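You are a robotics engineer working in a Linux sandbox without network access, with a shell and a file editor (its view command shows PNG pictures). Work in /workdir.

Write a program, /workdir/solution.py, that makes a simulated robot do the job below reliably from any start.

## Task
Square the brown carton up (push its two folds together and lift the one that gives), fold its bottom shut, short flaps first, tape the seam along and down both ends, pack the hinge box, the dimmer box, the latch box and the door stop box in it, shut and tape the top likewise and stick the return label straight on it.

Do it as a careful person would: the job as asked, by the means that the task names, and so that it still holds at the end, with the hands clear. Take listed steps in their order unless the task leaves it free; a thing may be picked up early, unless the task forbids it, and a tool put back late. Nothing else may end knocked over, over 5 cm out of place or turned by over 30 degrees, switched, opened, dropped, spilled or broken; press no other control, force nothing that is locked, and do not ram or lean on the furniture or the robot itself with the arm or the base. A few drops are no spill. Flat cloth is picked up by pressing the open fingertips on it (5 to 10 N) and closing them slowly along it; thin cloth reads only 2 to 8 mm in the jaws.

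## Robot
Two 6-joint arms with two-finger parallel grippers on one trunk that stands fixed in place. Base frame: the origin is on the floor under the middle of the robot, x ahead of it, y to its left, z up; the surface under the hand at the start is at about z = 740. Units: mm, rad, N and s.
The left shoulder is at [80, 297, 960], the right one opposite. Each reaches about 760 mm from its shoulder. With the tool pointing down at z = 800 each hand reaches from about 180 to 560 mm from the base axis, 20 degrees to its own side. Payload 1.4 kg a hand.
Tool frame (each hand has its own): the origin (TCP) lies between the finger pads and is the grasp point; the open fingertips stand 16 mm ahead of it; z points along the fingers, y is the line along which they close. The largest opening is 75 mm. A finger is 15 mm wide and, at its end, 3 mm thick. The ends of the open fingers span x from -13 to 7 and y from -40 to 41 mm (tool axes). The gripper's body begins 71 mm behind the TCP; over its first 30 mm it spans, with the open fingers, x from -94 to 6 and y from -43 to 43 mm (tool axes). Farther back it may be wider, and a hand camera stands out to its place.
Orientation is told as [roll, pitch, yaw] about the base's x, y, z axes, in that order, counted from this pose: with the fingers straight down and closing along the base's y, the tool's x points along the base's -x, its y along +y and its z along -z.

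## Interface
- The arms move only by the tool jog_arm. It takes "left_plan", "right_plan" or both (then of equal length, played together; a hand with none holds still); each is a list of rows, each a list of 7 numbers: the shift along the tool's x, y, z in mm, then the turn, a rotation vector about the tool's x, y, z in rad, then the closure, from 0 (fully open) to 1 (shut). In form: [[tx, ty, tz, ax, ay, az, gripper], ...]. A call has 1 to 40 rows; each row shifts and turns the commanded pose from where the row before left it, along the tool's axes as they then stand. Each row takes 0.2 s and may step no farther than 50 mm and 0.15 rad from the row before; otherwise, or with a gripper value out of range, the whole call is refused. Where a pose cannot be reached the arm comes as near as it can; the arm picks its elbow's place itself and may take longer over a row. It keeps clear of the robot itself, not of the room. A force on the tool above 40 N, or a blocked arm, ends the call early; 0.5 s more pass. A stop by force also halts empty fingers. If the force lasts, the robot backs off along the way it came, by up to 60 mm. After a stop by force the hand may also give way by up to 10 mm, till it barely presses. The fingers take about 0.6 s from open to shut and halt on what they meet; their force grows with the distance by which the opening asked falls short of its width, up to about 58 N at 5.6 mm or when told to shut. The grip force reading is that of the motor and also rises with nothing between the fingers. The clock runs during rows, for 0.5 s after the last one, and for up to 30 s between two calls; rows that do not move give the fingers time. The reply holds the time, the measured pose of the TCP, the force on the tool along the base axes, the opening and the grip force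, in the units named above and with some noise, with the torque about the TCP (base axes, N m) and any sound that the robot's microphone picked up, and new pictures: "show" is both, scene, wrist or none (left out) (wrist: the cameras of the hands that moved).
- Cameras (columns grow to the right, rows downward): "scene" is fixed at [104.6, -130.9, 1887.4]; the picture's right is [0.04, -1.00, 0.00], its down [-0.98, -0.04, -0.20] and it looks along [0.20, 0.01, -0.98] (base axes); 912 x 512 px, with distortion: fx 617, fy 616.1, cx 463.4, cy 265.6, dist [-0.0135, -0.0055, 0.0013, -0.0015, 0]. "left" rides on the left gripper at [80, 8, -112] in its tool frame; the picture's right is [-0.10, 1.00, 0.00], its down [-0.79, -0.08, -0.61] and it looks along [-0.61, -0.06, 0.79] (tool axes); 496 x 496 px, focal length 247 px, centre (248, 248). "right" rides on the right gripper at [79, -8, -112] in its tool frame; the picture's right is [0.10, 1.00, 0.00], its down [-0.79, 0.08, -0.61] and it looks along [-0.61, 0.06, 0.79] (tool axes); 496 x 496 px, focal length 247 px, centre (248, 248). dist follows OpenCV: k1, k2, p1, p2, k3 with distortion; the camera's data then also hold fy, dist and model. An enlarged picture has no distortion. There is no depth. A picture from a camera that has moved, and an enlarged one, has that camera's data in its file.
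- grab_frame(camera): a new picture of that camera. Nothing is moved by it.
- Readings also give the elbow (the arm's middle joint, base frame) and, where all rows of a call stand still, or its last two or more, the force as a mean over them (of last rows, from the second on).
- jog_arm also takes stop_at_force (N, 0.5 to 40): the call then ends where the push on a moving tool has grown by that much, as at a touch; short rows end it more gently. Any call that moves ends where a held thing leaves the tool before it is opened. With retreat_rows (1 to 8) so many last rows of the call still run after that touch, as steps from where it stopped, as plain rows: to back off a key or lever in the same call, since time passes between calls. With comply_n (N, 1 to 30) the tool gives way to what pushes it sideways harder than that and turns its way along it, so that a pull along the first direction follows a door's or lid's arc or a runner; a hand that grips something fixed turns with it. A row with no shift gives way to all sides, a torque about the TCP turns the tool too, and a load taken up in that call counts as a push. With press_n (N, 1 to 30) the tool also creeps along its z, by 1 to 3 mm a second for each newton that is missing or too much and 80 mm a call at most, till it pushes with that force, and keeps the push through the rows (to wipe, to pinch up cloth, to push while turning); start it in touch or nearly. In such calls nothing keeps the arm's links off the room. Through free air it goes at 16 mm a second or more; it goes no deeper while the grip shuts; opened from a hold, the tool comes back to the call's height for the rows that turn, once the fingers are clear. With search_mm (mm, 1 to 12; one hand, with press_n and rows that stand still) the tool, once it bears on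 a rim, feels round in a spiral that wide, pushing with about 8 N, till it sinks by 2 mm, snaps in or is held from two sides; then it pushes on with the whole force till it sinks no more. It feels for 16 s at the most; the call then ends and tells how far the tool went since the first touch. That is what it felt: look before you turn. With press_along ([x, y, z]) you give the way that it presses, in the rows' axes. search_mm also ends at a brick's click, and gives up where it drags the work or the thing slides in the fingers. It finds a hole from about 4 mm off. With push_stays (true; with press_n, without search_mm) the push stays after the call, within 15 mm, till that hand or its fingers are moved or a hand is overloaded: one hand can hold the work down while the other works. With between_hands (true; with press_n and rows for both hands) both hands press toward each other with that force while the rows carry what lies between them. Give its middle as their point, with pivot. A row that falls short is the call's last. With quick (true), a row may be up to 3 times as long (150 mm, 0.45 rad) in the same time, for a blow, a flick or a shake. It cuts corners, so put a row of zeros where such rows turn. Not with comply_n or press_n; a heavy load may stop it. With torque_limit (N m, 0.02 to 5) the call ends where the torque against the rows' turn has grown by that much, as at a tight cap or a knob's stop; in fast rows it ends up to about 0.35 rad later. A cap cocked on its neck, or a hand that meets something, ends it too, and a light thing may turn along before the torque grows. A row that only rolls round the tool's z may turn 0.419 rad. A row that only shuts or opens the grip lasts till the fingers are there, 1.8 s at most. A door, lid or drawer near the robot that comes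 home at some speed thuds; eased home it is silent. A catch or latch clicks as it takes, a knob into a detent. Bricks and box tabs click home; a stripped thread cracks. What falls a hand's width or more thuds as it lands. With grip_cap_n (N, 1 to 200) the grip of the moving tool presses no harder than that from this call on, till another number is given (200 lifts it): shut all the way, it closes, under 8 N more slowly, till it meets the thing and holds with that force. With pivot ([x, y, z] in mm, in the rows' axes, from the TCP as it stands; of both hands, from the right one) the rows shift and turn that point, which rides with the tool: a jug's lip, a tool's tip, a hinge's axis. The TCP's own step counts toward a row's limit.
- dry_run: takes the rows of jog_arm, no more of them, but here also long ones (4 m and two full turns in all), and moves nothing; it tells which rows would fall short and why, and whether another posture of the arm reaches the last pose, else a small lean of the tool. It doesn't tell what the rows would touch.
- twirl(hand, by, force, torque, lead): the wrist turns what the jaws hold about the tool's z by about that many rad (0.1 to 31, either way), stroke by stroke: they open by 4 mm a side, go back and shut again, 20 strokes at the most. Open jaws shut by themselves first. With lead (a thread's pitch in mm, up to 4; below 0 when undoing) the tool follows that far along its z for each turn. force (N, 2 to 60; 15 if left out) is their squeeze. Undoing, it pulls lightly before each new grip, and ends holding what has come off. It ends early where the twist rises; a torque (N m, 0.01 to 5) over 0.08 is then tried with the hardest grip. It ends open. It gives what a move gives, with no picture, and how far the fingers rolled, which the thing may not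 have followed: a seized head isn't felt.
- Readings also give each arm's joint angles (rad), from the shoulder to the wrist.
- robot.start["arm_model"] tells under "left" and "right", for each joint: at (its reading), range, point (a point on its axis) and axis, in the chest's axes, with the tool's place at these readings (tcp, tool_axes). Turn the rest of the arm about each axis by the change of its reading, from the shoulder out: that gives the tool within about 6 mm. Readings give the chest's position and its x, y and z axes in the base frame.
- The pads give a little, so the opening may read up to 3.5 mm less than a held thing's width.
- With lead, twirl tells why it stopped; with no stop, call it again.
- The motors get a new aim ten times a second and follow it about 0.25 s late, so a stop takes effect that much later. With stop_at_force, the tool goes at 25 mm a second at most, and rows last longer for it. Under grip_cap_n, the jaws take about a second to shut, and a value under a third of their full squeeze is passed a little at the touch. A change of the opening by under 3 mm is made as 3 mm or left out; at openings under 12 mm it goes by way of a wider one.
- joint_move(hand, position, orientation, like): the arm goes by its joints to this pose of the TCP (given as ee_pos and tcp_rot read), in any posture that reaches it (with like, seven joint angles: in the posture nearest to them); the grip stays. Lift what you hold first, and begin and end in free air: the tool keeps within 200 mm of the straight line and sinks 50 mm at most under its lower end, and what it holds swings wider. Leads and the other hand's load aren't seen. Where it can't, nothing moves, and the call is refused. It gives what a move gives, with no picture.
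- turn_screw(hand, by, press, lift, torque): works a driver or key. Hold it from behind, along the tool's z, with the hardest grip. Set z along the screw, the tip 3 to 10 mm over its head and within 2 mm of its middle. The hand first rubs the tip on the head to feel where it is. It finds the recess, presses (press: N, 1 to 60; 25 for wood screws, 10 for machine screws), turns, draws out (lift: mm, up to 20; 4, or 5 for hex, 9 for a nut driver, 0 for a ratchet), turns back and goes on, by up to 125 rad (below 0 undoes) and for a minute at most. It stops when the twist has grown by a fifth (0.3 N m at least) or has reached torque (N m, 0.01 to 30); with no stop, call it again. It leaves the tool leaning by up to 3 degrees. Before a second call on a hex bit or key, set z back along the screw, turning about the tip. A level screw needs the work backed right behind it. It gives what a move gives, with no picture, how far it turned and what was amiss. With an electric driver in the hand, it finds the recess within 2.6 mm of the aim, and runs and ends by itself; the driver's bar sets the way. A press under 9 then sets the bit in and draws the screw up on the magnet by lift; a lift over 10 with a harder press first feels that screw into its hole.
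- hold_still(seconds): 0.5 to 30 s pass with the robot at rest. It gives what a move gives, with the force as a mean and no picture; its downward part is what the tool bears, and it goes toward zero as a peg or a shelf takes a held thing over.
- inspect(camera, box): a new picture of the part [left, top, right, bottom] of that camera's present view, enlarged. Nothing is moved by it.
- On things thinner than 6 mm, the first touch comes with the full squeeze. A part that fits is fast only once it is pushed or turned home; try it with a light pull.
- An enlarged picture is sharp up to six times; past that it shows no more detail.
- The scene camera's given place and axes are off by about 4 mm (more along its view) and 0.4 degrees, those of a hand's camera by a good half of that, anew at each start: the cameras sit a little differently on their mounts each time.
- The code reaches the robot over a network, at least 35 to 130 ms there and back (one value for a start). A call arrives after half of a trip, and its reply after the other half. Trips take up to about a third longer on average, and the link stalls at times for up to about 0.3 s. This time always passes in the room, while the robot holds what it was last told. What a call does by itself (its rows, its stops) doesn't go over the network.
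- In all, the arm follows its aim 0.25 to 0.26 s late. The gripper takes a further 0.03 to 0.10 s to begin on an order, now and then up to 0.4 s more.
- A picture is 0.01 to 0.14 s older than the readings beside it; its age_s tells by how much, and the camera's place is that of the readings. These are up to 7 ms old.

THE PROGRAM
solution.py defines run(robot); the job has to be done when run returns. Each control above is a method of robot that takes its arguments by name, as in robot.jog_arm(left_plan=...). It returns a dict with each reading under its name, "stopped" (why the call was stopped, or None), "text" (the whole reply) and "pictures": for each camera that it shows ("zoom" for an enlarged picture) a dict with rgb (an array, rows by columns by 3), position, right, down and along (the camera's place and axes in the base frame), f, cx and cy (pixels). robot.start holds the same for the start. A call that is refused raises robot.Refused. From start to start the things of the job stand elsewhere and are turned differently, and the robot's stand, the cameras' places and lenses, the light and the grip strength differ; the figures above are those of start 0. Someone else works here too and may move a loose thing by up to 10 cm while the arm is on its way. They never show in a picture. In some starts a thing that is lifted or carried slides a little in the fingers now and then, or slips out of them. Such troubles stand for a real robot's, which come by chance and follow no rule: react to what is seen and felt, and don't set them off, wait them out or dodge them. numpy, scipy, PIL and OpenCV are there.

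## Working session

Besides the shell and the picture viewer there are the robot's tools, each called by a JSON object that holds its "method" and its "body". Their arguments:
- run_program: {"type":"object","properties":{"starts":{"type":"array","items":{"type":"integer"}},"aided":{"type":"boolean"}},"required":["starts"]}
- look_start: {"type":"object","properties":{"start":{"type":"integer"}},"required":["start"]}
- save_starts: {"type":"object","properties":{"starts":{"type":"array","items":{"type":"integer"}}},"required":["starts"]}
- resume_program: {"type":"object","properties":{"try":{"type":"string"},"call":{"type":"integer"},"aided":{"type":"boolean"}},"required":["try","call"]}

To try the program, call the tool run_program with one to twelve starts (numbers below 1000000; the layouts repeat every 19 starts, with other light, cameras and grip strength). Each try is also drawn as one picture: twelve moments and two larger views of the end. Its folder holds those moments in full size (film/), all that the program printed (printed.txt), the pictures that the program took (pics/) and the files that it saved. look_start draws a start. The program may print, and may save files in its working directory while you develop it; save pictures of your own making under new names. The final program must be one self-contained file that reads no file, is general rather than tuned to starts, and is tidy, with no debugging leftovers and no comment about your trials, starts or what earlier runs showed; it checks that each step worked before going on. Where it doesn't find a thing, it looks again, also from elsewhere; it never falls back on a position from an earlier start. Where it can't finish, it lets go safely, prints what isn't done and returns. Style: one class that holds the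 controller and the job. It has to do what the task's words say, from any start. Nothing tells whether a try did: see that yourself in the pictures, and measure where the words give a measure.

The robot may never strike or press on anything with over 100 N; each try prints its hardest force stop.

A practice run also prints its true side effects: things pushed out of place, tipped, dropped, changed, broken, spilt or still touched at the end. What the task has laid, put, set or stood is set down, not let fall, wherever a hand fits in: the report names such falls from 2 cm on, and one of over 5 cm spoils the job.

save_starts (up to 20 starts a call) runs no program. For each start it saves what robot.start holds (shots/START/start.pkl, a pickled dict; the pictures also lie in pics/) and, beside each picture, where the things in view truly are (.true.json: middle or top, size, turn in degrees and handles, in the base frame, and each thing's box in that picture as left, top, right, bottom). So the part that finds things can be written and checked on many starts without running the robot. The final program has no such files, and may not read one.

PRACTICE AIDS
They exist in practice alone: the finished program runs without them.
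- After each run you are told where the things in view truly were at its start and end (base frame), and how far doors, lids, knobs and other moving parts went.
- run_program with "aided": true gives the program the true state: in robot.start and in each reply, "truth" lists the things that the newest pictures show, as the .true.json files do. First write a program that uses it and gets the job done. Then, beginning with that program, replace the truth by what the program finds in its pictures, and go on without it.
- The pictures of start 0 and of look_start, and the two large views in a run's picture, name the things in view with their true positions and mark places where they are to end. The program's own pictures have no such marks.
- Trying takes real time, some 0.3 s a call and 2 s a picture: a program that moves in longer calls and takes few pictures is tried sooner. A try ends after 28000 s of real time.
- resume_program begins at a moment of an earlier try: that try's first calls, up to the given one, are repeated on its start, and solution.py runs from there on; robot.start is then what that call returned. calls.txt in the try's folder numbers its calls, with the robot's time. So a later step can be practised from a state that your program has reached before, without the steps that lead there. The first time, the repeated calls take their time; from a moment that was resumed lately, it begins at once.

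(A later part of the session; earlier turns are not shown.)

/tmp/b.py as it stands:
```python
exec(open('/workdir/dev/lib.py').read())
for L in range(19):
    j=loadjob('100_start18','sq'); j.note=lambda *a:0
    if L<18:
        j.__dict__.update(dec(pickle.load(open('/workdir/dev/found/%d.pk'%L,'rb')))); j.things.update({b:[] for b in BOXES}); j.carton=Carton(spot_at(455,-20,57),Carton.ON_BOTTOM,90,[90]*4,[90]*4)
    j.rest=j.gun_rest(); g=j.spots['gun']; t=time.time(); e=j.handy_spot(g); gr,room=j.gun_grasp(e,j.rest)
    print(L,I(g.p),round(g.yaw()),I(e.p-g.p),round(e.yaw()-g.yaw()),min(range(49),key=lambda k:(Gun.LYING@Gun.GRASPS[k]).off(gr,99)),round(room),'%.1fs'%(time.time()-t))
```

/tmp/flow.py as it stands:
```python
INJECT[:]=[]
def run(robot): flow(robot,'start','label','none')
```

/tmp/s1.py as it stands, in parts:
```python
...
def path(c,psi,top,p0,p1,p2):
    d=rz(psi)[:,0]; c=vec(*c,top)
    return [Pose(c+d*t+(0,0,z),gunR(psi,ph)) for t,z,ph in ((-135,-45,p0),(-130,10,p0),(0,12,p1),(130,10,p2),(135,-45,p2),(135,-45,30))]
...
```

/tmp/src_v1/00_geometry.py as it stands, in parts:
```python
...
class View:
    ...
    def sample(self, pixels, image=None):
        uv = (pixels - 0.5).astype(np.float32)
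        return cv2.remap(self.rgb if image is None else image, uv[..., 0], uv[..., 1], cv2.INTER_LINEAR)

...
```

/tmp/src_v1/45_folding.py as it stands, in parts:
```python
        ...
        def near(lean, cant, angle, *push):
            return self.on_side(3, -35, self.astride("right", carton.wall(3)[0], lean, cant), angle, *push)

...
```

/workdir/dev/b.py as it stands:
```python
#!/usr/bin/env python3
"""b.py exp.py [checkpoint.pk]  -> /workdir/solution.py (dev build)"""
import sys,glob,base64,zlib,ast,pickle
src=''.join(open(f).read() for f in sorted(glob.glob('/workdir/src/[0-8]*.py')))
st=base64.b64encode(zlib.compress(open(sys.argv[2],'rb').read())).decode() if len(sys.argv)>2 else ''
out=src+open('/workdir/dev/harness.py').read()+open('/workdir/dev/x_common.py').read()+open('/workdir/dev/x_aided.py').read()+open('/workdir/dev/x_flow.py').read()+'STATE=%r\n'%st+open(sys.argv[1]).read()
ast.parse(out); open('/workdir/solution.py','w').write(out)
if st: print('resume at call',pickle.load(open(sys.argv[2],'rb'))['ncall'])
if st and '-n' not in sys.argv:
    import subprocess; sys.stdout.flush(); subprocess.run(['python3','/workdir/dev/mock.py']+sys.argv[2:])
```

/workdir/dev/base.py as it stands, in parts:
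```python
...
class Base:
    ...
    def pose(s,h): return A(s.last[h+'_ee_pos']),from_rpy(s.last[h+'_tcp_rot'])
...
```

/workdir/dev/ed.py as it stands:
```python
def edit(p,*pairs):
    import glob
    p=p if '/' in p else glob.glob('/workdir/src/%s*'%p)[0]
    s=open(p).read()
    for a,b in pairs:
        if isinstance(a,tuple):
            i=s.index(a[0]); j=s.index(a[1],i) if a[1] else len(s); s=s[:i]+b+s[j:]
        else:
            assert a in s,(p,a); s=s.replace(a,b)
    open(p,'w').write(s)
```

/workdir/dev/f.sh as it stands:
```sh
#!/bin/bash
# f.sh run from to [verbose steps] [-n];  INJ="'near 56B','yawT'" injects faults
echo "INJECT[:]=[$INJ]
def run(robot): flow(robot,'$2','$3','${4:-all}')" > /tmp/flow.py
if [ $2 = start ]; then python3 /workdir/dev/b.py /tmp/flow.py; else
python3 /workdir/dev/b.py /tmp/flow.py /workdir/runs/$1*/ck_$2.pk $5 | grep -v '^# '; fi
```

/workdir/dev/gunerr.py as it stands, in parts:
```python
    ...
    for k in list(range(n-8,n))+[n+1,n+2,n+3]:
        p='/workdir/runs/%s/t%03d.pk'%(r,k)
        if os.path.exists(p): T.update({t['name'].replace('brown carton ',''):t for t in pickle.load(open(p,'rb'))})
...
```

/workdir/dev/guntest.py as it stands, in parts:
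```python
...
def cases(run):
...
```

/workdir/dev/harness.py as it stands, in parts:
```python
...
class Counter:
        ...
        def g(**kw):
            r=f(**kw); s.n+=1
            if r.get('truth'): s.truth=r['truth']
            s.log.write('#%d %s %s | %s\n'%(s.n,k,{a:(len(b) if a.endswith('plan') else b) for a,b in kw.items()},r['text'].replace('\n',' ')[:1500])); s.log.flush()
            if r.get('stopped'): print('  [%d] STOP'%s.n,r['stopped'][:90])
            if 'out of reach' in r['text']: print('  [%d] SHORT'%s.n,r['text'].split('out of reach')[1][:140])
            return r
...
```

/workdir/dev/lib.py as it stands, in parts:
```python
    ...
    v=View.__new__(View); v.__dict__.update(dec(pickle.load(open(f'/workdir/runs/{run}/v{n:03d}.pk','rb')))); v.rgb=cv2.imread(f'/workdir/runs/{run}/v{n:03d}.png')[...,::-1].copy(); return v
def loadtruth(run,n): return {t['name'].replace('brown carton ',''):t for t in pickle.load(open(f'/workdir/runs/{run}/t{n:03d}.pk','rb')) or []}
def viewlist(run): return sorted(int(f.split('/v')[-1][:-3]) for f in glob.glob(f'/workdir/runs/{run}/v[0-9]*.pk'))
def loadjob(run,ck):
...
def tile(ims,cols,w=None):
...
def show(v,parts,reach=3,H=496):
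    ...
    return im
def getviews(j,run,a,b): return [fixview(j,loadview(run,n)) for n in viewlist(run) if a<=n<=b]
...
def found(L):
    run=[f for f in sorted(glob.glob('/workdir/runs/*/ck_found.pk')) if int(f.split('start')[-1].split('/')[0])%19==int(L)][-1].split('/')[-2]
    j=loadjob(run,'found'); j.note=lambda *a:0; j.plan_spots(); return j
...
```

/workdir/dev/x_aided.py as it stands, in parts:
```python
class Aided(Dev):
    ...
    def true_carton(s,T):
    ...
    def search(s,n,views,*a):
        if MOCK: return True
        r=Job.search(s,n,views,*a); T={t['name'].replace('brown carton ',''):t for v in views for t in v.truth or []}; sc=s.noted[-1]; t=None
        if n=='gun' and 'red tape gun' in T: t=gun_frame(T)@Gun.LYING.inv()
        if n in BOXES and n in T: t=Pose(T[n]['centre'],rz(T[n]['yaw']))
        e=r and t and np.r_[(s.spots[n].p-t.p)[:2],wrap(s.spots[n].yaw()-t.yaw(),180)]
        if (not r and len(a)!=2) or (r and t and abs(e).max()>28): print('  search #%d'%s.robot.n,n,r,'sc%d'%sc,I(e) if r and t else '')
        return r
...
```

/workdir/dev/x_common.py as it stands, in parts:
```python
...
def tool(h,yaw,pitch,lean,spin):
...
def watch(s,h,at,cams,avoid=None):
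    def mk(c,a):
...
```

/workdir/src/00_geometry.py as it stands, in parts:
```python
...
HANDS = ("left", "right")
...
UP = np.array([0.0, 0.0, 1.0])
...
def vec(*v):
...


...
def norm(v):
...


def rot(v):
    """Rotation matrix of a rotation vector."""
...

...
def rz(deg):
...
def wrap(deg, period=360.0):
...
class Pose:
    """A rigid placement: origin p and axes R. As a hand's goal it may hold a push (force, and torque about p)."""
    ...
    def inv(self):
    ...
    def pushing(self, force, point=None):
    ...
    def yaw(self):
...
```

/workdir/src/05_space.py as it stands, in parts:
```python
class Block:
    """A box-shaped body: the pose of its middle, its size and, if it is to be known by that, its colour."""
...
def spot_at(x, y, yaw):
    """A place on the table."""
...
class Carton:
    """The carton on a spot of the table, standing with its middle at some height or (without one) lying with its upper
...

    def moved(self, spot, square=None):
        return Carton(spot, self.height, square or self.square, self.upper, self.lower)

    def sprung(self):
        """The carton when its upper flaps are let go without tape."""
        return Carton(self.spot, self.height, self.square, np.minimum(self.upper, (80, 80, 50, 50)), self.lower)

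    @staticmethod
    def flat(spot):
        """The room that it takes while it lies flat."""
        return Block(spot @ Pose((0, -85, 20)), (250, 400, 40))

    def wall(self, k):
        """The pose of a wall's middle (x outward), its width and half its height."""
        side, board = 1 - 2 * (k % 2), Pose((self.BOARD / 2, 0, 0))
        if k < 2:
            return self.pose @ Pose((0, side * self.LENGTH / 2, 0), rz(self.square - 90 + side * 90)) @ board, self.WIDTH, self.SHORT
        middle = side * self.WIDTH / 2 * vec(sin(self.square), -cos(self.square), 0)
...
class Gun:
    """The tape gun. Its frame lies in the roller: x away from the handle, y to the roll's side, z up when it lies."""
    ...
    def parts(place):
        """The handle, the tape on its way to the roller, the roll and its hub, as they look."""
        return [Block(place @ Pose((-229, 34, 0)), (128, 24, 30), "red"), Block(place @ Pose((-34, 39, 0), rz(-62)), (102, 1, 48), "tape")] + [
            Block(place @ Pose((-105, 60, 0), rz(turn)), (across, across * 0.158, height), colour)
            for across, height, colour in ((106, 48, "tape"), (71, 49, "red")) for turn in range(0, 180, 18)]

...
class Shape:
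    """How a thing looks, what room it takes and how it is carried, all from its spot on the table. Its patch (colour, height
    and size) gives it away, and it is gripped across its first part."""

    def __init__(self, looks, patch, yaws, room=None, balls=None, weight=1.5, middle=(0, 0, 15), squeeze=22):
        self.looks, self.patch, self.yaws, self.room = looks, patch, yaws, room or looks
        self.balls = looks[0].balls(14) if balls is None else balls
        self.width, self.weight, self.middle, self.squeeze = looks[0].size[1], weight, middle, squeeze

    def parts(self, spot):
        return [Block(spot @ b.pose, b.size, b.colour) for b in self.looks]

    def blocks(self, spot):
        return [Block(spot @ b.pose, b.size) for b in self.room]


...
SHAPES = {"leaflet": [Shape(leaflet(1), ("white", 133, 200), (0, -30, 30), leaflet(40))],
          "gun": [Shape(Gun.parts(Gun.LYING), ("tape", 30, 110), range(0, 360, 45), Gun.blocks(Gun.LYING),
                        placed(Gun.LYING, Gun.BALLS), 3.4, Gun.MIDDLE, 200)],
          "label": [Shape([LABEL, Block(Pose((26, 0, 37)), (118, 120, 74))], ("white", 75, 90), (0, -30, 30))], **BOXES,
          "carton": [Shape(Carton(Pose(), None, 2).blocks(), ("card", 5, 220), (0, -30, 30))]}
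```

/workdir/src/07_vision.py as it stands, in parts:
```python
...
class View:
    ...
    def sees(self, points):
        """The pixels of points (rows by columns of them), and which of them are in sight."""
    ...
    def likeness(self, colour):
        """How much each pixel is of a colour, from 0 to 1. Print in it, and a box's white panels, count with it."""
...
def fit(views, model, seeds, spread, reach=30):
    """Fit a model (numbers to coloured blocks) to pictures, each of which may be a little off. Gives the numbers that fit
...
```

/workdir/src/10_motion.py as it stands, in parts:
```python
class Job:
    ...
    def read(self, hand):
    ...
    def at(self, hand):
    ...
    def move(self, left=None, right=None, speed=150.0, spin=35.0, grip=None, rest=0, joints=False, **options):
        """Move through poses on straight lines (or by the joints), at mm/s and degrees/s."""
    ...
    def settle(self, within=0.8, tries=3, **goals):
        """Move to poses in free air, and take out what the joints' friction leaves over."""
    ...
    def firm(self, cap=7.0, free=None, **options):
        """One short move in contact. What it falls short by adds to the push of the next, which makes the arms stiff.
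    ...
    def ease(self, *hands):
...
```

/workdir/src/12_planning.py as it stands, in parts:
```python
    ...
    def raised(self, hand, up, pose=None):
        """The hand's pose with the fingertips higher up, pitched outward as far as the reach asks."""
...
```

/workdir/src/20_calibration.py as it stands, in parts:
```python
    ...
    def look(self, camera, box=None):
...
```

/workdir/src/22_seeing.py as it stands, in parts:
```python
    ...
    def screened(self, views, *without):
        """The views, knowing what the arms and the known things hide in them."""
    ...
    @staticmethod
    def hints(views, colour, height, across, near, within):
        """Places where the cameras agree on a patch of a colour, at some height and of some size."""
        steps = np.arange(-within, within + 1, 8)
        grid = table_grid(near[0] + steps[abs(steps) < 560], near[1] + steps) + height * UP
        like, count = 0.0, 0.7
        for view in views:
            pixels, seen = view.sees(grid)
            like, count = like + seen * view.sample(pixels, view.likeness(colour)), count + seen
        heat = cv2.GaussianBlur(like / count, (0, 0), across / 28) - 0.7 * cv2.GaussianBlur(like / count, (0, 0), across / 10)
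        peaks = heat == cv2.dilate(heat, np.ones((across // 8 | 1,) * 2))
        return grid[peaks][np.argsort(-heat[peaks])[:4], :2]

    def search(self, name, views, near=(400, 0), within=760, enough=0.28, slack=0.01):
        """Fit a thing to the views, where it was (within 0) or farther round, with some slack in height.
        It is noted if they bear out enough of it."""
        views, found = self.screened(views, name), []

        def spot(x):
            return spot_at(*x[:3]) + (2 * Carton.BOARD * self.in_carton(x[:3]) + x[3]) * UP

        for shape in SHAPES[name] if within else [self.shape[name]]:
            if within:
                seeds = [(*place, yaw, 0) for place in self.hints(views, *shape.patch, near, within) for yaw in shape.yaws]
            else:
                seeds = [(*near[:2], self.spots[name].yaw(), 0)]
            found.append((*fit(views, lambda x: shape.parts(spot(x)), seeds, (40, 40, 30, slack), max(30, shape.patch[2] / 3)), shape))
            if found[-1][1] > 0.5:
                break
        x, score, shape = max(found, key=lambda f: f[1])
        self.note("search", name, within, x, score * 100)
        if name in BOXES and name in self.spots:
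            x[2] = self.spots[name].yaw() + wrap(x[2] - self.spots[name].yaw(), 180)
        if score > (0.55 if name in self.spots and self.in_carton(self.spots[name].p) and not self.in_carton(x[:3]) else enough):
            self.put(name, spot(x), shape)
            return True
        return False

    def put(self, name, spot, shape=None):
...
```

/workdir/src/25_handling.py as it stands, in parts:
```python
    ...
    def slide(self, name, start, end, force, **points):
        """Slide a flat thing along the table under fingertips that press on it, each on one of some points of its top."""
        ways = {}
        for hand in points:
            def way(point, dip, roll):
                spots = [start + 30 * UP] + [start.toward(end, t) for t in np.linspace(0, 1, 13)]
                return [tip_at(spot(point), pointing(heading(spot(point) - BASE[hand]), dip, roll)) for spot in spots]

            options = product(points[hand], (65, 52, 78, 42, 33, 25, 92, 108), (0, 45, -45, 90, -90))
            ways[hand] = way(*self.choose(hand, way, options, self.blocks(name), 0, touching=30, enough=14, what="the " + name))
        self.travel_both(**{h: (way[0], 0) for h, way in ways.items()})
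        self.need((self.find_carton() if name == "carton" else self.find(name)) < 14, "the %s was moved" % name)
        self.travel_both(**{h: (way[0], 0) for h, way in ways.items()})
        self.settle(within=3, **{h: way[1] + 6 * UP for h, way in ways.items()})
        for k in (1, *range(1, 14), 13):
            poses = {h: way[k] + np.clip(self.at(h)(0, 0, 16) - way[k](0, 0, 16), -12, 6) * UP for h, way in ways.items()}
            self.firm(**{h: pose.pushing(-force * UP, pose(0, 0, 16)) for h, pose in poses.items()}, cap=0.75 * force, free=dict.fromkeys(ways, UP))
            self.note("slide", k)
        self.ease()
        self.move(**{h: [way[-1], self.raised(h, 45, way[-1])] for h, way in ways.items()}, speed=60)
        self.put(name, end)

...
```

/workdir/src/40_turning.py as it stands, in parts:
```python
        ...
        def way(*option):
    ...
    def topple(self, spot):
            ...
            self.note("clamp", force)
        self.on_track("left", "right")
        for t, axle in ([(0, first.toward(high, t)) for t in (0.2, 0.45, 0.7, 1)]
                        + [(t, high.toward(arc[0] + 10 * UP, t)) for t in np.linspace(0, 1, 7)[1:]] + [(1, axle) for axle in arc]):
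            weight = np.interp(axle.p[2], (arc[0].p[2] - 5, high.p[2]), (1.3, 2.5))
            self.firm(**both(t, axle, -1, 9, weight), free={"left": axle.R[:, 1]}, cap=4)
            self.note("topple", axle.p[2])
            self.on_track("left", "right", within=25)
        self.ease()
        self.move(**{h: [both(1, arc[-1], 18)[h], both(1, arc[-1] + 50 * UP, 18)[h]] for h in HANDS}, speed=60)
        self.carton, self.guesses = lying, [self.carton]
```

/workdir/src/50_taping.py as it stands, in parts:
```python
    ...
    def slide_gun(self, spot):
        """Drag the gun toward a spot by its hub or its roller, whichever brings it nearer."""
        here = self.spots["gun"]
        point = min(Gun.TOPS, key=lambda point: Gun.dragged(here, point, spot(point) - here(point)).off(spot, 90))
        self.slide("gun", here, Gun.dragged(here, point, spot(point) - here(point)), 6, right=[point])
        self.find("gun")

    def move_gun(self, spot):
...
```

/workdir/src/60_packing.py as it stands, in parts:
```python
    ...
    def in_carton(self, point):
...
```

View /tmp/m.png

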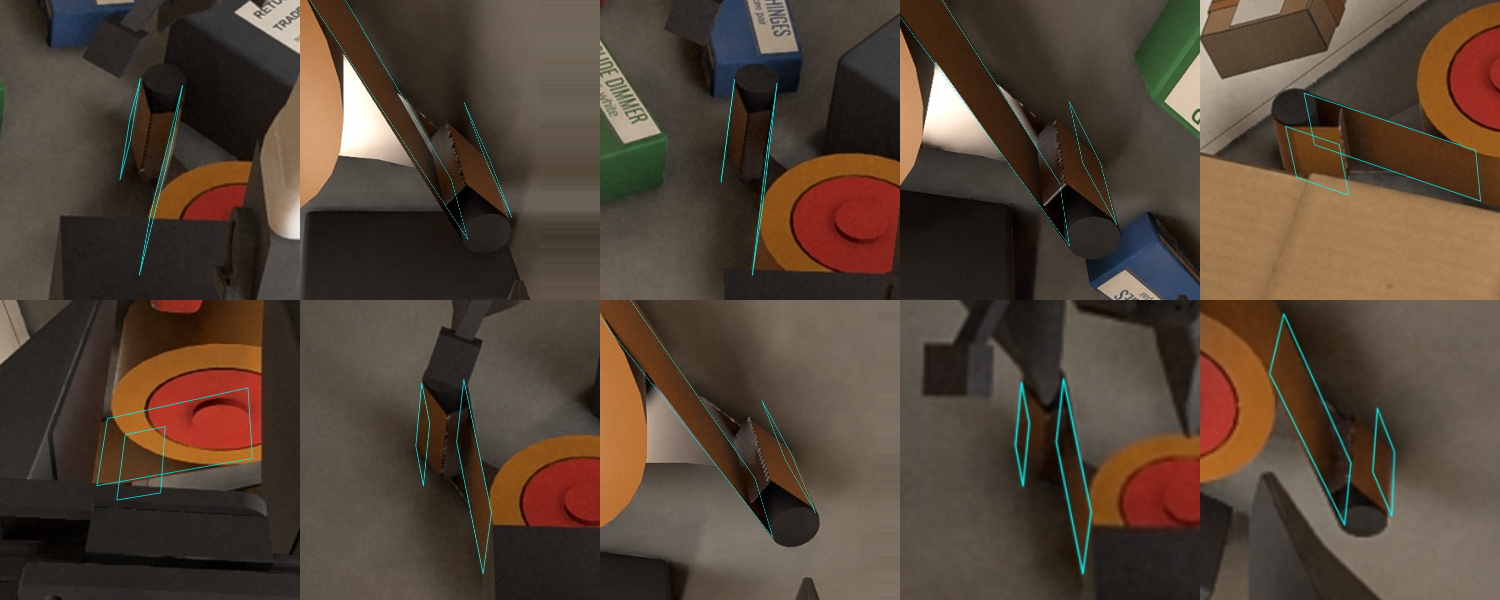

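```bash
cd /workdir && cat > /tmp/g2.py <<'E'
__name__='x'
exec(open('/workdir/dev/guntest.py').read())
def parts(spot,roll,end):
    place=spot@Gun.LYING
    return [Block(place @ Pose((-229, 34, 0)), (128, 24, 30), "red"), Block(place @ Pose((-34, 39, 0), rz(-62)), (102, 1, 48), "tape")]+[
            Block(place @ Pose((-2, 17, 0), rz(-38)), (28, 1, 48), "tape"),Block(place @ Pose((0, 0, 0), rz(-62)), (18, 18, 54))]*end+[
            Block(place @ Pose((-105, 60, 0), rz(turn)), (across, across * 0.158, height), colour)
            for across, height, colour in ((106, 48, roll), (71, 49, "red")) for turn in range(0, 180, 18)]
R=[]
for run in sys.argv[1:]:
    for n,j,V,t in cases(run):
        r=[]
        for var in (('tape',0),('tape',1),('card',0),('card',1)):
            x,sc=fit(V,lambda x:parts(spot_at(*x[:3])+x[3]*UP,*var),[(*t.p[:2],t.yaw(),0)],(40,40,30,.01),36)
            r.append((100*sc,wrap(x[2]-t.yaw())))
        r=vec(r); R.append(r)
        if abs(r[:,1]).max()>3 or r[:,0].min()<36: print(run[:4]+run[9:],n,'sc',I(r[:,0]),'yaw',I(r[:,1]),flush=True)
R=vec(R); print(len(R),'mean sc',R[:,:,0].mean(0),'low',(R[:,:,0]<36).sum(0),'yaw>4',(abs(R[:,:,1])>4).sum(0))
E
(python3 /tmp/g2.py 108_start1025 108_start1006 108_start1008 > /tmp/a.txt 2>&1 &  python3 /tmp/g2.py 102_start75 101_start18 100_start18 108_start1004 102_start72 > /tmp/b.txt 2>&1; wait); cat /tmp/a.txt /tmp/b.txt
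```

```text
108_1025 246 sc (-1,16,40,44) yaw (11,-1,4,0)
108_1025 249 sc (1,15,44,45) yaw (11,-1,2,0)
108_1025 258 sc (39,56,7,54) yaw (10,-2,-12,-1)
108_1025 280 sc (21,30,54,58) yaw (-3,0,1,0)
108_1025 283 sc (4,23,50,56) yaw (1,-1,1,0)
108_1025 954 sc (62,68,24,69) yaw (-1,-1,-32,0)
108_1025 1019 sc (30,35,58,66) yaw (-1,-1,0,0)
108_1025 1022 sc (22,29,57,62) yaw (0,0,1,1)
108_1006 281 sc (19,21,48,51) yaw (-1,-1,0,-1)
108_1006 284 sc (9,21,46,41) yaw (11,-2,1,-2)
108_1006 292 sc (53,61,55,58) yaw (-2,-1,-3,-1)
108_1006 313 sc (34,32,44,39) yaw (1,-3,1,-3)
108_1006 1053 sc (25,18,46,43) yaw (-1,-10,3,0)
53 mean sc [49.4 53.  61.1 64. ] low [10 10  2  0] yaw>4 [4 1 3 0]
102_75 303 sc (37,32,38,33) yaw (2,1,1,0)
102_72 245 sc (29,30,57,57) yaw (0,0,0,0)
43 mean sc [60.2 58.7 69.2 67.9] low [1 2 0 1] yaw>4 [0 0 0 0]
```

```bash
cd /workdir && python3 - <<'E'
exec(open('/workdir/dev/ed.py').read())
edit('05',(('        """The handle, the tape on its way to the roller','\n    @staticmethod\n    def dragged'),
'''        """The handle, the tape on its way round the roller, the roll and its hub, as they look. Glare makes the roll as pale as card."""
        return [Block(place @ Pose((-229, 34, 0)), (128, 24, 30), "red"), Block(place @ Pose((-34, 39, 0), rz(-62)), (102, 1, 48), "tape"),
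                Block(place @ Pose((0, 0, 0), rz(-62)), (18, 18, 54)), Block(place @ Pose((-2, 17, 0), rz(-38)), (28, 1, 48), "tape")] + [
            Block(place @ Pose((-105, 60, 0), rz(turn)), (across, across * 0.158, height), colour)
            for across, height, colour in ((106, 48, "card"), (71, 49, "red")) for turn in range(0, 180, 18)]
'''))
E
sed -n '/def parts(place)/,/def dragged/p' src/05_space.py
cat > /tmp/h.py <<'E'
exec(open('/workdir/dev/lib.py').read())
for run in sys.argv[1:]:
  for f in sorted(glob.glob('/workdir/runs/%s/ck_g*.pk'%run)):
    r=f.split('/')[-2]; ck=f.split('ck_')[1][:-3]; n=int(ck[1:]); s=loadjob(r,ck)
    if s.carried['right']!='gun': continue
    note=[l for l in open('/workdir/runs/%s/notes.txt'%r) if l.split()[1]=='held' and n<int(l.split()[0][1:])<=n+3]
    if not note: continue
    m=int(note[0].split()[0][1:]); x0=vec([float(v) for v in note[0].split('[')[1].split(']')[0].split()]); sc0=float(note[0].split(']')[1].split()[0])
    V=s.screened(getviews(s,r,n+1,m)); tool,hold=s.at('right'),s.hold['right']
    held=lambda x: hold @ Pose(x[:3], rot(np.radians(x[3:])))
    x,sc=fit(V,lambda x:SHAPES['gun'][0].parts(tool@held(x).inv()),[(0,0,0,0,p,0) for p in (0,-8,8)],(8,1.5,6,1.5,8,1.5),16)
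    print(r[:4]+r[9:],n,'sc %.0f -> %.0f'%(sc0,100*sc),'d',np.round(x-x0,1),'roller',np.round(held(x).inv()(Gun.LYING.p)-held(x0).inv()(Gun.LYING.p),1),flush=True)
E
(python3 /tmp/h.py '108_start100[48]' 108_start1025 > /tmp/a.txt 2>&1 & python3 /tmp/h.py '102_start6[012]' > /tmp/b.txt 2>&1; wait); cat /tmp/a.txt /tmp/b.txt
```

```text
    def parts(place):
        """The handle, the tape on its way round the roller, the roll and its hub, as they look. Glare makes the roll as pale as card."""
        return [Block(place @ Pose((-229, 34, 0)), (128, 24, 30), "red"), Block(place @ Pose((-34, 39, 0), rz(-62)), (102, 1, 48), "tape"),
                Block(place @ Pose((0, 0, 0), rz(-62)), (18, 18, 54)), Block(place @ Pose((-2, 17, 0), rz(-38)), (28, 1, 48), "tape")] + [
            Block(place @ Pose((-105, 60, 0), rz(turn)), (across, across * 0.158, height), colour)
            for across, height, colour in ((106, 48, "card"), (71, 49, "red")) for turn in range(0, 180, 18)]

    @staticmethod
    def dragged(spot, point, shift):
108_1004 109 sc 72 -> 74 d [-0.7 -0.4  0.8  0.   0.3  0.5] roller [-0.1  2.1 -1.9]
108_1004 239 sc 60 -> 57 d [-0.4 -0.2 -1.1  0.8 -1.7 -0.2] roller [ 1.6  1.3 -4.9]
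108_1004 295 sc 68 -> 82 d [ 0.   0.   0.7 -0.3 -0.2  0.1] roller [ 0.3 -0.7 -1. ]
108_1004 632 sc 71 -> 65 d [-0.4 -0.   1.5  0.6  0.2 -0.2] roller [ 0.   1.1 -1.1]
108_1004 689 sc 67 -> 80 d [-0.4  0.  -3.  -0.7 -2.1  0.3] roller [ 2.  -1.6 -3. ]
108_1004 726 sc 66 -> 71 d [-0.2 -0.2  0.2 -0.3 -0.   0.3] roller [-0.   0.8 -0.3]
108_1008 108 sc 69 -> 66 d [-0.1 -0.  -0.8  0.4 -0.1 -0.2] roller [0.2 0.  1.2]
108_1008 236 sc 56 -> 59 d [-0.3 -0.  -0.2  0.3 -0.4 -0.1] roller [ 0.4  0.6 -1.1]
108_1008 293 sc 56 -> 75 d [-0.1  0.2 -0.1  0.4 -0.7 -0.4] roller [ 0.3  1.2 -2.2]
108_1008 684 sc 76 -> 80 d [-0.3 -0.1 -0.5  0.2 -0.6 -0.1] roller [ 0.7  0.5 -1.6]
108_1008 740 sc 62 -> 78 d [ 0.1  0.3  0.1  0.2 -0.2 -0.4] roller [-0.1  1.  -0.9]
108_1008 792 sc 66 -> 71 d [-0.3 -0.6  0.8  0.3  0.   0.4] roller [ 0.1  2.1 -0.7]
108_1025 303 sc 69 -> 75 d [ 0.7 -0.2  0.1  0.1  0.5  0.3] roller [-1.1  1.3 -2. ]
108_1025 430 sc 46 -> 51 d [-0.5 -0.   0.   1.  -0.5 -0. ] roller [ 0.8  0.8 -2.1]
108_1025 487 sc 63 -> 76 d [-0.3  0.3  1.2  0.1  0.2 -0.3] roller [ 0.   0.6 -0.7]
108_1025 845 sc 51 -> 54 d [-0.1 -0.2 -0.1  0.8 -0.6  0.1] roller [ 0.6  0.5 -2.4]
108_1025 902 sc 64 -> 79 d [-0.2  0.3  0.7  0.2 -0.  -0.2] roller [ 0.1  0.4 -0.9]
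108_1025 937 sc 58 -> 65 d [ 0.9  0.   0.2  0.2 -0.5 -0.3] roller [-0.4 -1.2  1.9]
102_60 144 sc 61 -> 53 d [ 0.  -0.3  0.8  0.5 -0.6  0.2] roller [0.8 1.5 1.4]
102_60 270 sc 57 -> 56 d [-0.3 -0.1 -0.   0.6 -0.3 -0.1] roller [ 0.4  1.  -1.3]
102_60 327 sc 63 -> 66 d [-0.3  0.2  1.5 -0.2  0.4 -0.1] roller [-0.   0.2 -0.1]
102_60 674 sc 48 -> 50 d [-0.1  0.   0.8  0.1  0.1 -0. ] roller [ 0.   0.2 -0.6]
102_60 731 sc 44 -> 69 d [-0.7 -0.  10.4  1.3  5.5 -0.1] roller [-3.2  1.3  6.3]
102_60 765 sc 65 -> 66 d [-0.2 -0.4  0.4  0.1  0.1  0.5] roller [-0.2  2.1 -0.6]
102_61 108 sc 75 -> 71 d [-1.1 -0.1  0.7 -0.1  0.9  0.5] roller [-0.4  1.6 -3.5]
102_61 235 sc 45 -> 52 d [-0.4  0.  -1.7  0.1 -1.3 -0.1] roller [ 1.2  0.3 -2.5]
102_61 291 sc 71 -> 76 d [-0.1 -0.1  0.2  0.1 -0.4 -0.1] roller [ 0.3  0.6 -1.7]
102_61 704 sc 50 -> 70 d [ 0.2  0.1 -0.5 -0.2 -0.5 -0. ] roller [ 0.1 -0.1 -1.1]
102_61 760 sc 70 -> 73 d [-0.1  0.1  0.6  0.5  0.  -0.1] roller [ 0.   0.7 -0.9]
102_61 795 sc 59 -> 67 d [-0.3 -0.4 -0.2  0.1  0.2  0.1] roller [-0.   0.8 -0.3]
102_62 107 sc 70 -> 70 d [-1.1 -0.5  0.9  0.3  0.5  0.7] roller [-0.   3.1 -2.5]
102_62 235 sc 60 -> 60 d [-0.4 -0.   0.3  0.2 -0.1 -0.1] roller [ 0.4  0.5 -0.9]
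102_62 291 sc 50 -> 73 d [-0.1  0.3  0.8  0.   0.6  0. ] roller [-0.4 -0.3  1.2]
102_62 330 sc 62 -> 65 d [-0.7 -0.1  0.2  0.1 -0.3 -0.3] roller [ 0.7  1.  -1.3]
102_62 386 sc 54 -> 65 d [ 0.3  0.2  0.1 -0.1  0.1 -0.1] roller [-0.4  0.2  0.3]
102_62 809 sc 67 -> 64 d [-0.2 -0.1  1.   0.2  0.3 -0.2] roller [-0.1  0.8 -0.2]
102_62 865 sc 56 -> 66 d [ 0.5  0.2  0.7 -2.4  2.7  0.3] roller [-2.4 -2.9  9.2]
102_62 899 sc 64 -> 64 d [-1.  -0.5  1.   0.   0.4  0.6] roller [ 0.1  2.4 -2.2]
```

```bash
cd /workdir && cat > /tmp/h2.py <<'E'
exec(open('/workdir/dev/lib.py').read()); exec(open('/workdir/dev/x_aided.py').read())
import os
R=[]
for run in sys.argv[1:]:
  for f in sorted(glob.glob('/workdir/runs/%s/ck_g*.pk'%run)):
    r=f.split('/')[-2]; ck=f.split('ck_')[1][:-3]; n=int(ck[1:]); s=loadjob(r,ck)
    if s.carried['right']!='gun' or s.at('right').p[2]<900: continue
    T={}
    for k in list(range(n-8,n))+[n+1,n+2,n+3]:
        p='/workdir/runs/%s/t%03d.pk'%(r,k)
        if os.path.exists(p): T.update({t['name'].replace('brown carton ',''):t for t in pickle.load(open(p,'rb'))})
    s.flipped=s.carton.lower.min()>80
    c,bad=Aided.true_carton(s,T); g=T['red tape gun']; C=c.pose.inv()
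    ce,h=C(vec(g['centre'])),C(vec(g['handles'][0])); d=h-ce
    note=[l for l in open('/workdir/runs/%s/notes.txt'%r) if l.split()[1]=='held' and n<int(l.split()[0][1:])<=n+3][0]
    x0=vec([float(v) for v in note.split('[')[1].split(']')[0].split()]); m=int(note.split()[0][1:])
    V=s.screened(getviews(s,r,n+1,m)); tool,hold=s.at('right'),s.hold['right']
    held=lambda x: hold @ Pose(x[:3], rot(np.radians(x[3:])))
    x1,sc=fit(V,lambda x:SHAPES['gun'][0].parts(tool@held(x).inv()),[(0,0,0,0,p,0) for p in (0,-8,8)],(8,1.5,6,1.5,8,1.5),16)
    row=[]
    for x in (x0,x1):
        G=s.carton.pose.inv()@tool@held(x).inv()@Gun.LYING; bd=G(-235,26.4,0)-G(-141,44,0)
        row.append(np.r_[ce-G(-141,44,0),np.degrees(np.arctan2(d[1],d[2])-np.arctan2(bd[1],bd[2]))])
    R.append(row)
R=vec(R); np.set_printoptions(precision=1,suppress=True); print(len(R)); print(R.mean(0)); print(R.std(0)); print(R[:,:,3].T)
E
python3 /tmp/h2.py '108_*' '102_*'
```

```text
23
[[ 1.4 -3.7 -3.9 -1. ]
 [ 1.8 -3.9 -3.7 -0.7]]
[[2.9 1.3 1.  0.4]
 [2.9 1.4 1.1 0.4]]
[[-1.2 -1.  -0.9 -1.  -1.2 -0.7 -1.4 -1.4 -1.1 -0.6 -1.1 -1.3  0.2 -0.2 -0.4 -0.8 -0.6 -1.5 -1.9 -0.6 -1.3 -1.1 -1.2]
 [-0.8 -0.7 -0.3 -0.5 -1.  -0.6 -1.1 -1.3 -0.8 -0.4 -0.8 -1.2  0.3 -0.2 -0.2 -0.5 -0.4 -1.2 -1.6 -0.2 -0.9 -0.8 -0.9]]
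```

```bash
cd /workdir && cat > /tmp/g3.py <<'E'
__name__='x'
exec(open('/workdir/dev/guntest.py').read())
bad=tot=0
for run in sys.argv[1:]:
    for n,j,V,t in cases(run):
        out=[]; wrong=0
        for d,within in (((0,0,0),160),((-38,14,-17),0),((30,-40,20),0)):
            j.put('gun',spot_at(*(t.p[:2]+d[:2]),t.yaw()+d[2])); notes=[]; j.note=lambda *a:notes.append(a)
            ok=j.search('gun',V,j.spots['gun'].p,within,0.28 if within else .36); x,sc=notes[-1][3:5]
            e=wrap(x[2]-t.yaw()); out.append('%s sc%3.0f yaw%4.0f d%3.0f'%('ok' if ok else '--',sc,e,norm(x[:2]-t.p[:2]))); wrong+=ok and (abs(e)>5 or norm(x[:2]-t.p[:2])>15)
        tot+=1; bad+=wrong
        if wrong: print(run[:4]+run[9:],n,' | '.join(out),flush=True)
print(bad,'wrong of',3*tot)
E
(python3 /tmp/g3.py 108_start1025 108_start1006 > /tmp/a.txt 2>&1 &  python3 /tmp/g3.py 102_start75 101_start18 100_start18 108_start1004 > /tmp/b.txt 2>&1; wait); cat /tmp/a.txt /tmp/b.txt
```

```text
108_1025 246 ok sc 60 yaw -46 d  2 | -- sc 13 yaw -90 d  4 | -- sc-16 yaw -15 d 45
108_1025 249 ok sc 55 yaw -50 d  2 | -- sc 13 yaw -91 d  5 | -- sc-16 yaw -12 d 45
108_1025 258 -- sc -5 yaw -90 d 16 | ok sc 40 yaw -62 d  1 | -- sc-36 yaw   7 d 41
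108_1025 420 ok sc 50 yaw-180 d253 | -- sc 35 yaw -41 d  2 | ok sc 77 yaw  -0 d  2
108_1025 501 ok sc 74 yaw  -1 d  3 | ok sc 51 yaw  -7 d  3 | ok sc 74 yaw  -1 d  3
108_1025 954 -- sc -2 yaw -69 d 93 | ok sc 48 yaw -68 d  1 | ok sc 46 yaw  13 d  2
108_1025 1012 -- sc 13 yaw -40 d 87 | ok sc 49 yaw -51 d  2 | -- sc-16 yaw -16 d 68
108_1025 1030 -- sc 14 yaw -40 d 86 | ok sc 48 yaw -47 d  2 | -- sc -7 yaw -23 d 87
108_1006 364 ok sc 42 yaw 135 d230 | ok sc 66 yaw  -2 d  5 | ok sc 42 yaw  -1 d  3
108_1006 511 ok sc 61 yaw  -0 d  2 | ok sc 37 yaw -39 d  3 | ok sc 52 yaw  -0 d  2
108_1006 590 ok sc 61 yaw  -1 d  3 | ok sc 45 yaw -26 d  3 | ok sc 62 yaw  -1 d  3
108_1006 912 ok sc 62 yaw  -1 d  2 | ok sc 46 yaw -27 d  2 | ok sc 63 yaw  -1 d  3
108_1006 993 ok sc 65 yaw   0 d  2 | ok sc 39 yaw -35 d  2 | -- sc 28 yaw  -1 d  7
108_1006 1053 ok sc 63 yaw 114 d  2 | ok sc 61 yaw -27 d  2 | -- sc 31 yaw  41 d  2
16 wrong of 129
102_75 248 ok sc 71 yaw  -1 d  1 | ok sc 64 yaw -46 d  2 | ok sc 70 yaw  -1 d  1
102_75 272 ok sc 47 yaw  -0 d  2 | -- sc -0 yaw   0 d 26 | ok sc 41 yaw  -0 d 16
102_75 336 ok sc 76 yaw   0 d  0 | -- sc-26 yaw -17 d 50 | ok sc 50 yaw  64 d  1
102_75 353 ok sc 75 yaw  -0 d  1 | -- sc-31 yaw -20 d 57 | ok sc 47 yaw  64 d  1
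101_18 413 ok sc 49 yaw 180 d253 | -- sc 31 yaw -47 d  3 | ok sc 73 yaw  -1 d  2
101_18 490 ok sc 75 yaw   0 d  2 | ok sc 46 yaw -24 d  2 | ok sc 76 yaw   0 d  2
101_18 945 ok sc 75 yaw  -0 d  3 | ok sc 50 yaw -13 d  3 | ok sc 76 yaw  -0 d  3
101_18 959 ok sc 74 yaw   0 d  2 | ok sc 39 yaw   0 d 20 | ok sc 56 yaw   0 d  8
100_18 267 ok sc 70 yaw 113 d  3 | ok sc 71 yaw -34 d  2 | ok sc 58 yaw  -1 d  2
100_18 291 ok sc 64 yaw -67 d  3 | -- sc-29 yaw -39 d 75 | -- sc  2 yaw  20 d  4
100_18 325 ok sc 69 yaw -37 d  4 | -- sc-25 yaw -58 d 80 | -- sc  1 yaw  20 d  7
100_18 334 ok sc 68 yaw -59 d  4 | -- sc  2 yaw  -8 d 15 | -- sc -1 yaw  21 d  6
108_1004 123 ok sc 72 yaw   1 d  1 | ok sc 44 yaw  -6 d  2 | ok sc 72 yaw   1 d  1
108_1004 622 ok sc 75 yaw  -0 d  1 | ok sc 48 yaw -24 d  1 | -- sc-22 yaw  20 d 81
108_1004 704 ok sc 75 yaw   0 d  3 | ok sc 38 yaw -37 d  2 | -- sc-29 yaw  22 d 85
16 wrong of 105
```

```bash
cd /workdir && python3 - <<'E'
exec(open('/workdir/dev/ed.py').read())
edit('22',(('    def search(self','        self.note("search"'),
'''    @staticmethod
    def handle_turn(views, place, likely):
        """How the gun is turned round its roll: so that the red handle shows, or else so that it is hidden."""
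        turns = np.arange(-180, 180, 4)
        lines = vec([(spot_at(*place, likely + turn) @ Gun.LYING)(np.linspace((-285, 34, 5), (-172, 34, 5), 12)) for turn in turns])
        votes = -abs(turns) / 30
        for view in views:
            pixels, seen = view.sees(lines)
            votes += np.sum(seen * (view.sample(pixels, view.likeness("red")) - 0.4), 1)
        return likely + turns[votes.argmax()]

    def search(self, name, views, near=(400, 0), within=760, enough=0.28, slack=0.01):
        """Fit a thing to the views, where it was (within 0) or farther round, with some slack in height.
        It is noted if they bear out enough of it."""
        views, found = self.screened(views, name), []

        def spot(x):
            return spot_at(*x[:3]) + (2 * Carton.BOARD * self.in_carton(x[:3]) + x[3]) * UP

        def measure(shape, seeds):
            return *fit(views, lambda x: shape.parts(spot(x)), seeds, (40, 40, 30, slack), max(30, shape.patch[2] / 3)), shape

        for shape in SHAPES[name] if within else [self.shape[name]]:
            if within:
                found.append(measure(shape, [(*place, yaw, 0) for place in self.hints(views, *shape.patch, near, within) for yaw in shape.yaws]))
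            else:
                found.append(measure(shape, [(*near[:2], self.spots[name].yaw(), 0)]))
            if found[-1][1] > 0.5:
                break
        x, score, shape = max(found, key=lambda f: f[1])
        if name == "gun":
            x, score, _ = measure(shape, [(*x[:2], self.handle_turn(views, x[:2], self.spots.get(name, spot(x)).yaw()), 0)])
'''))
E
(python3 /tmp/g3.py 108_start1025 108_start1006 > /tmp/a.txt 2>&1 &  python3 /tmp/g3.py 102_start75 101_start18 100_start18 108_start1004 > /tmp/b.txt 2>&1; wait); cat /tmp/a.txt /tmp/b.txt
```

```text
108_1025 420 ok sc 52 yaw-180 d253 | ok sc 77 yaw  -0 d  2 | ok sc 77 yaw  -0 d  2
108_1025 954 -- sc -1 yaw -69 d 94 | ok sc 46 yaw -61 d  2 | ok sc 58 yaw   1 d  2
108_1006 387 ok sc 63 yaw   1 d  3 | ok sc 63 yaw   1 d  3 | ok sc 42 yaw  -1 d 17
108_1006 1053 ok sc 43 yaw  -0 d  2 | ok sc 42 yaw -14 d  2 | ok sc 42 yaw  -1 d  2
4 wrong of 129
101_18 413 ok sc 47 yaw 180 d253 | ok sc 75 yaw  -1 d  3 | ok sc 75 yaw  -1 d  3
1 wrong of 105
```

```bash
cd /workdir && cat > /tmp/g4.py <<'E'
__name__='x'
exec(open('/workdir/dev/guntest.py').read())
for n,j,V,t in cases('108_start1025'):
    if n==420:
        j.note=print; j.search('gun',V,t.p,160); print(j.hints(V,*SHAPES['gun'][0].patch,t.p,160),t.p)
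        tile([show(v,SHAPES['gun'][0].parts(j.spots['gun']),3,380) for v in V],3); break
E
python3 /tmp/g4.py; cat > /tmp/f0.py <<'E'
exec(open('/workdir/dev/lib.py').read())
F=sorted(glob.glob('/workdir/runs/*/ck_found.pk')); seen={}
for f in F[::-1]:
    run=f.split('/')[-2]; s=int(run.split('start')[1])
    if s not in seen and (s%19==18 or sum(k%19==s%19 for k in seen)<2): seen[s]=run
for s,run in sorted(seen.items())[int(sys.argv[1])::2]:
  try:
    j=loadjob(run,'found'); old=j.spots.pop('gun'); j.things={k:v for k,v in j.things.items() if k=='leaflet'}; j.carton=None; j.held={h:None for h in HANDS}
    V=getviews(j,run,0,j.ncall); notes=[]; j.note=lambda *a:notes.append(a); ok=j.search('gun',V); x,sc=notes[-1][3:5]
    print('%d:%s sc%.0f d%.0f/%.0f'%(s,'' if ok else 'NO',sc,norm(x[:2]-old.p[:2]),wrap(x[2]-old.yaw())),end='; ',flush=True)
  except Exception as e: print(s,repr(e)[:40],end='; ')
E
(python3 /tmp/f0.py 0 > /tmp/a.txt 2>&1 &  python3 /tmp/f0.py 1 > /tmp/b.txt 2>&1; wait); cat /tmp/a.txt /tmp/b.txt
```

```text
search gun 160 [ 188.7 -518.8 -140.    -0. ] 51.55512356930022
[[ 329.1 -264.3]
 [ 353.1 -480.3]
 [ 185.1 -480.3]
 [ 505.1 -480.3]] [ 345.1 -320.3  740. ]
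11: sc68 d2/0; 14: sc71 d1/0; 26: sc70 d2/0; 28: sc69 d2/0; 31: sc71 d2/0; 33: sc73 d2/0; 36: sc71 d2/-0; 38: sc70 d2/0; 40: sc71 d2/0; 42: sc70 d3/0; 44: sc72 d1/0; 46: sc72 d2/0; 48: sc70 d2/0; 53: sc69 d3/0; 59: sc69 d2/0; 61: sc72 d2/0; 63: sc71 d1/0; 74: sc70 d2/-0; 1004: sc72 d2/0; 1008: sc69 d2/0; 13: sc72 d3/0; 18: sc58 d2/-1; 27: sc74 d2/0; 29: sc69 d2/0; 32: sc70 d3/0; 35: sc72 d2/0; 37:NO sc4 d943/-148; 39: sc69 d2/0; 41: sc69 d2/0; 43: sc69 d2/0; 45: sc70 d2/0; 47: sc69 d2/0; 50: sc70 d2/0; 57: sc71 d2/0; 60: sc68 d2/0; 62: sc69 d2/0; 72: sc68 d3/0; 75: sc55 d1/-0; 1006: sc59 d1/-0; 1025: sc53 d2/-0; 
```

View /tmp/m.png

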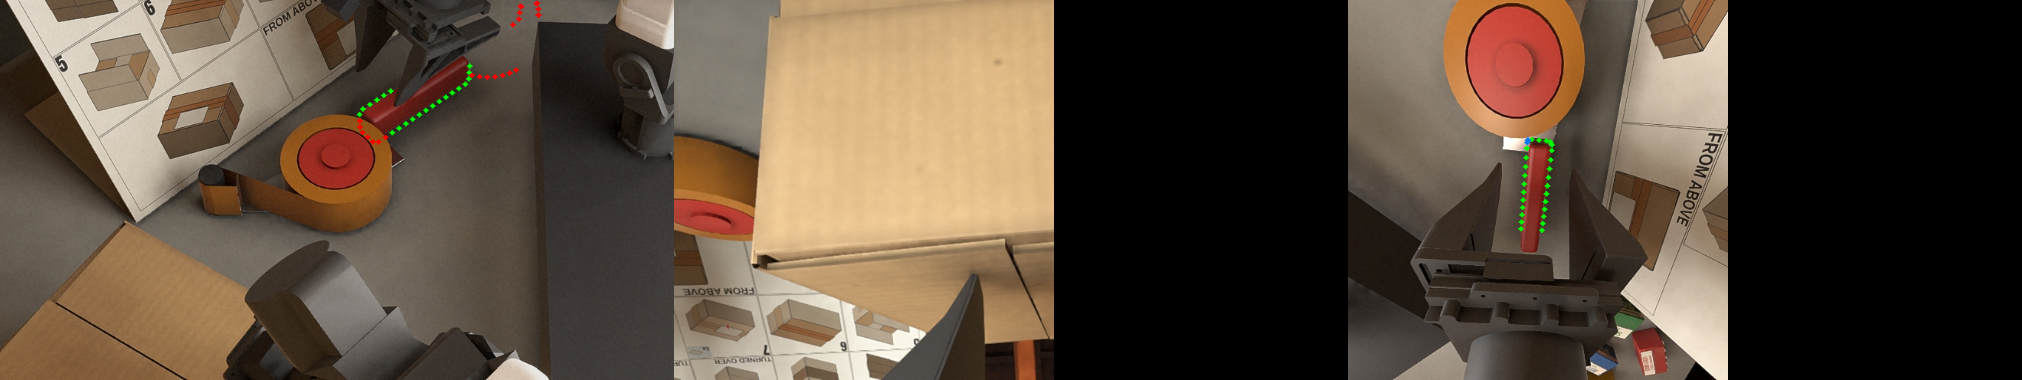

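```bash
cd /workdir && sed -i 's/("tape", 30, 110), range(0, 360, 45)/("red", 53, 110), range(0, 360, 45)/' src/05_space.py && ls -d runs/*start37; (python3 /tmp/g3.py 108_start1025 108_start1006 > /tmp/a.txt 2>&1 &  python3 /tmp/g3.py 102_start75 101_start18 100_start18 108_start1004 > /tmp/b.txt 2>&1; wait); cat /tmp/a.txt /tmp/b.txt; (python3 /tmp/f0.py 0 > /tmp/a.txt 2>&1 &  python3 /tmp/f0.py 1 > /tmp/b.txt 2>&1; wait); cat /tmp/a.txt /tmp/b.txt | tr ';' '\n' | grep -v -E 'sc(6[5-9]|7.) d[0-3]/-?0'
```

```text
runs/088_start37
runs/094_start37
runs/095_start37
runs/098_start37
108_1025 954 -- sc-25 yaw  33 d 36 | ok sc 46 yaw -61 d  2 | ok sc 58 yaw   1 d  2
108_1006 281 ok sc 35 yaw -23 d  2 | -- sc 31 yaw -17 d  2 | ok sc 51 yaw  -1 d  2
108_1006 387 ok sc 63 yaw   1 d  3 | ok sc 63 yaw   1 d  3 | ok sc 42 yaw  -1 d 17
108_1006 1053 ok sc 41 yaw   0 d  2 | ok sc 42 yaw -14 d  2 | ok sc 42 yaw  -1 d  2
4 wrong of 129
0 wrong of 105
 18: sc58 d2/-1
 37: sc50 d3/-0
 43:NO sc-6 d691/40
 62:NO sc8 d595/94
 75: sc55 d1/-0
 1006: sc59 d1/-0
 1025: sc53 d2/-0
 
```

```bash
cd /workdir && sed -i 's/("red", 53, 110), range(0, 360, 45)/("tape red", 50, 110), range(0, 360, 45)/' src/05_space.py && python3 - <<'E'
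exec(open('/workdir/dev/ed.py').read())
edit('22',('def hints(views, colour, height','def hints(views, colours, height'),('on a patch of a colour, at','on a patch of some colours, at'),
('''            like, count = like + seen * view.sample(pixels, view.likeness(colour)), count + seen
''','''            like, count = like + seen * view.sample(pixels, np.max([view.likeness(c) for c in colours.split()], 0)), count + seen
'''))
edit('05',('Its patch (colour, height','Its patch (colours, height'))
E
(python3 /tmp/g3.py 108_start1025 108_start1006 > /tmp/a.txt 2>&1 &  python3 /tmp/g3.py 102_start75 101_start18 100_start18 108_start1004 > /tmp/b.txt 2>&1; wait); cat /tmp/a.txt /tmp/b.txt; (python3 /tmp/f0.py 0 > /tmp/a.txt 2>&1 &  python3 /tmp/f0.py 1 > /tmp/b.txt 2>&1; wait); cat /tmp/a.txt /tmp/b.txt | tr ';' '\n' | grep -v -E 'sc(6[5-9]|7.) d[0-3]/-?0'
```

```text
108_1025 954 -- sc-13 yaw -23 d 20 | ok sc 46 yaw -61 d  2 | ok sc 58 yaw   1 d  2
108_1006 284 ok sc 36 yaw -24 d  2 | -- sc 28 yaw -15 d  2 | ok sc 51 yaw  -1 d  2
108_1006 387 ok sc 63 yaw   1 d  3 | ok sc 63 yaw   1 d  3 | ok sc 42 yaw  -1 d 17
108_1006 1053 ok sc 37 yaw  12 d  2 | ok sc 42 yaw -14 d  2 | ok sc 42 yaw  -1 d  2
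5 wrong of 129
0 wrong of 105
 18: sc58 d2/-1
 37: sc50 d3/-0
 75: sc55 d1/-0
 1006: sc59 d1/-0
 1025: sc53 d2/-0
 
```

```bash
cd /workdir && grep -n "self.slide(" src/*.py | cut -c1-200 && python3 - <<'E'
exec(open('/workdir/dev/ed.py').read())
edit('25',(('        self.settle(within=3, **{h: way[1] + 6 * UP','        self.ease()\n        self.move(**{h: [way[-1], self.raised(h, 45'),
'''        trim = self.settle(within=2, **{h: way[1] + 6 * UP for h, way in ways.items()})
        self.move(**{h: way[1] + trim[h] - 4 * UP for h, way in ways.items()}, speed=30)
        for k in (1, *range(1, 14), 13):
            poses = {h: way[k] + np.clip(self.at(h)(0, 0, 16) - way[k](0, 0, 16) - 1, -12, 6) * UP for h, way in ways.items()}
            self.firm(**{h: pose.pushing(-force * UP, pose(0, 0, 16)) for h, pose in poses.items()}, cap=0.75 * force, free=dict.fromkeys(ways, UP))
            self.note("slide", k)
'''))
edit('50',('''6, right=[point])
''','''6, right=[point])
        self.watch("right", here.p)
'''))
E
dev/f.sh 108_start1025 taped1 home none -n
```

```text
src/30_squaring.py:37:        self.slide("carton", start, end, 12, left=[(x, 90, 9) for x in (30, 80, -30)], right=[(x, y, 12) for y in (-230, -180, -130, -80) for x in (30, 100)])
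src/50_taping.py:29:        self.slide("gun", here, Gun.dragged(here, point, spot(point) - here(point)), 6, right=[point])
src/60_packing.py:25:        self.slide(name, start, self.best(ends, rating, 5)[0], 6, **{self.packer: [shape.looks[0].size * UP]})
resume at call 924
```

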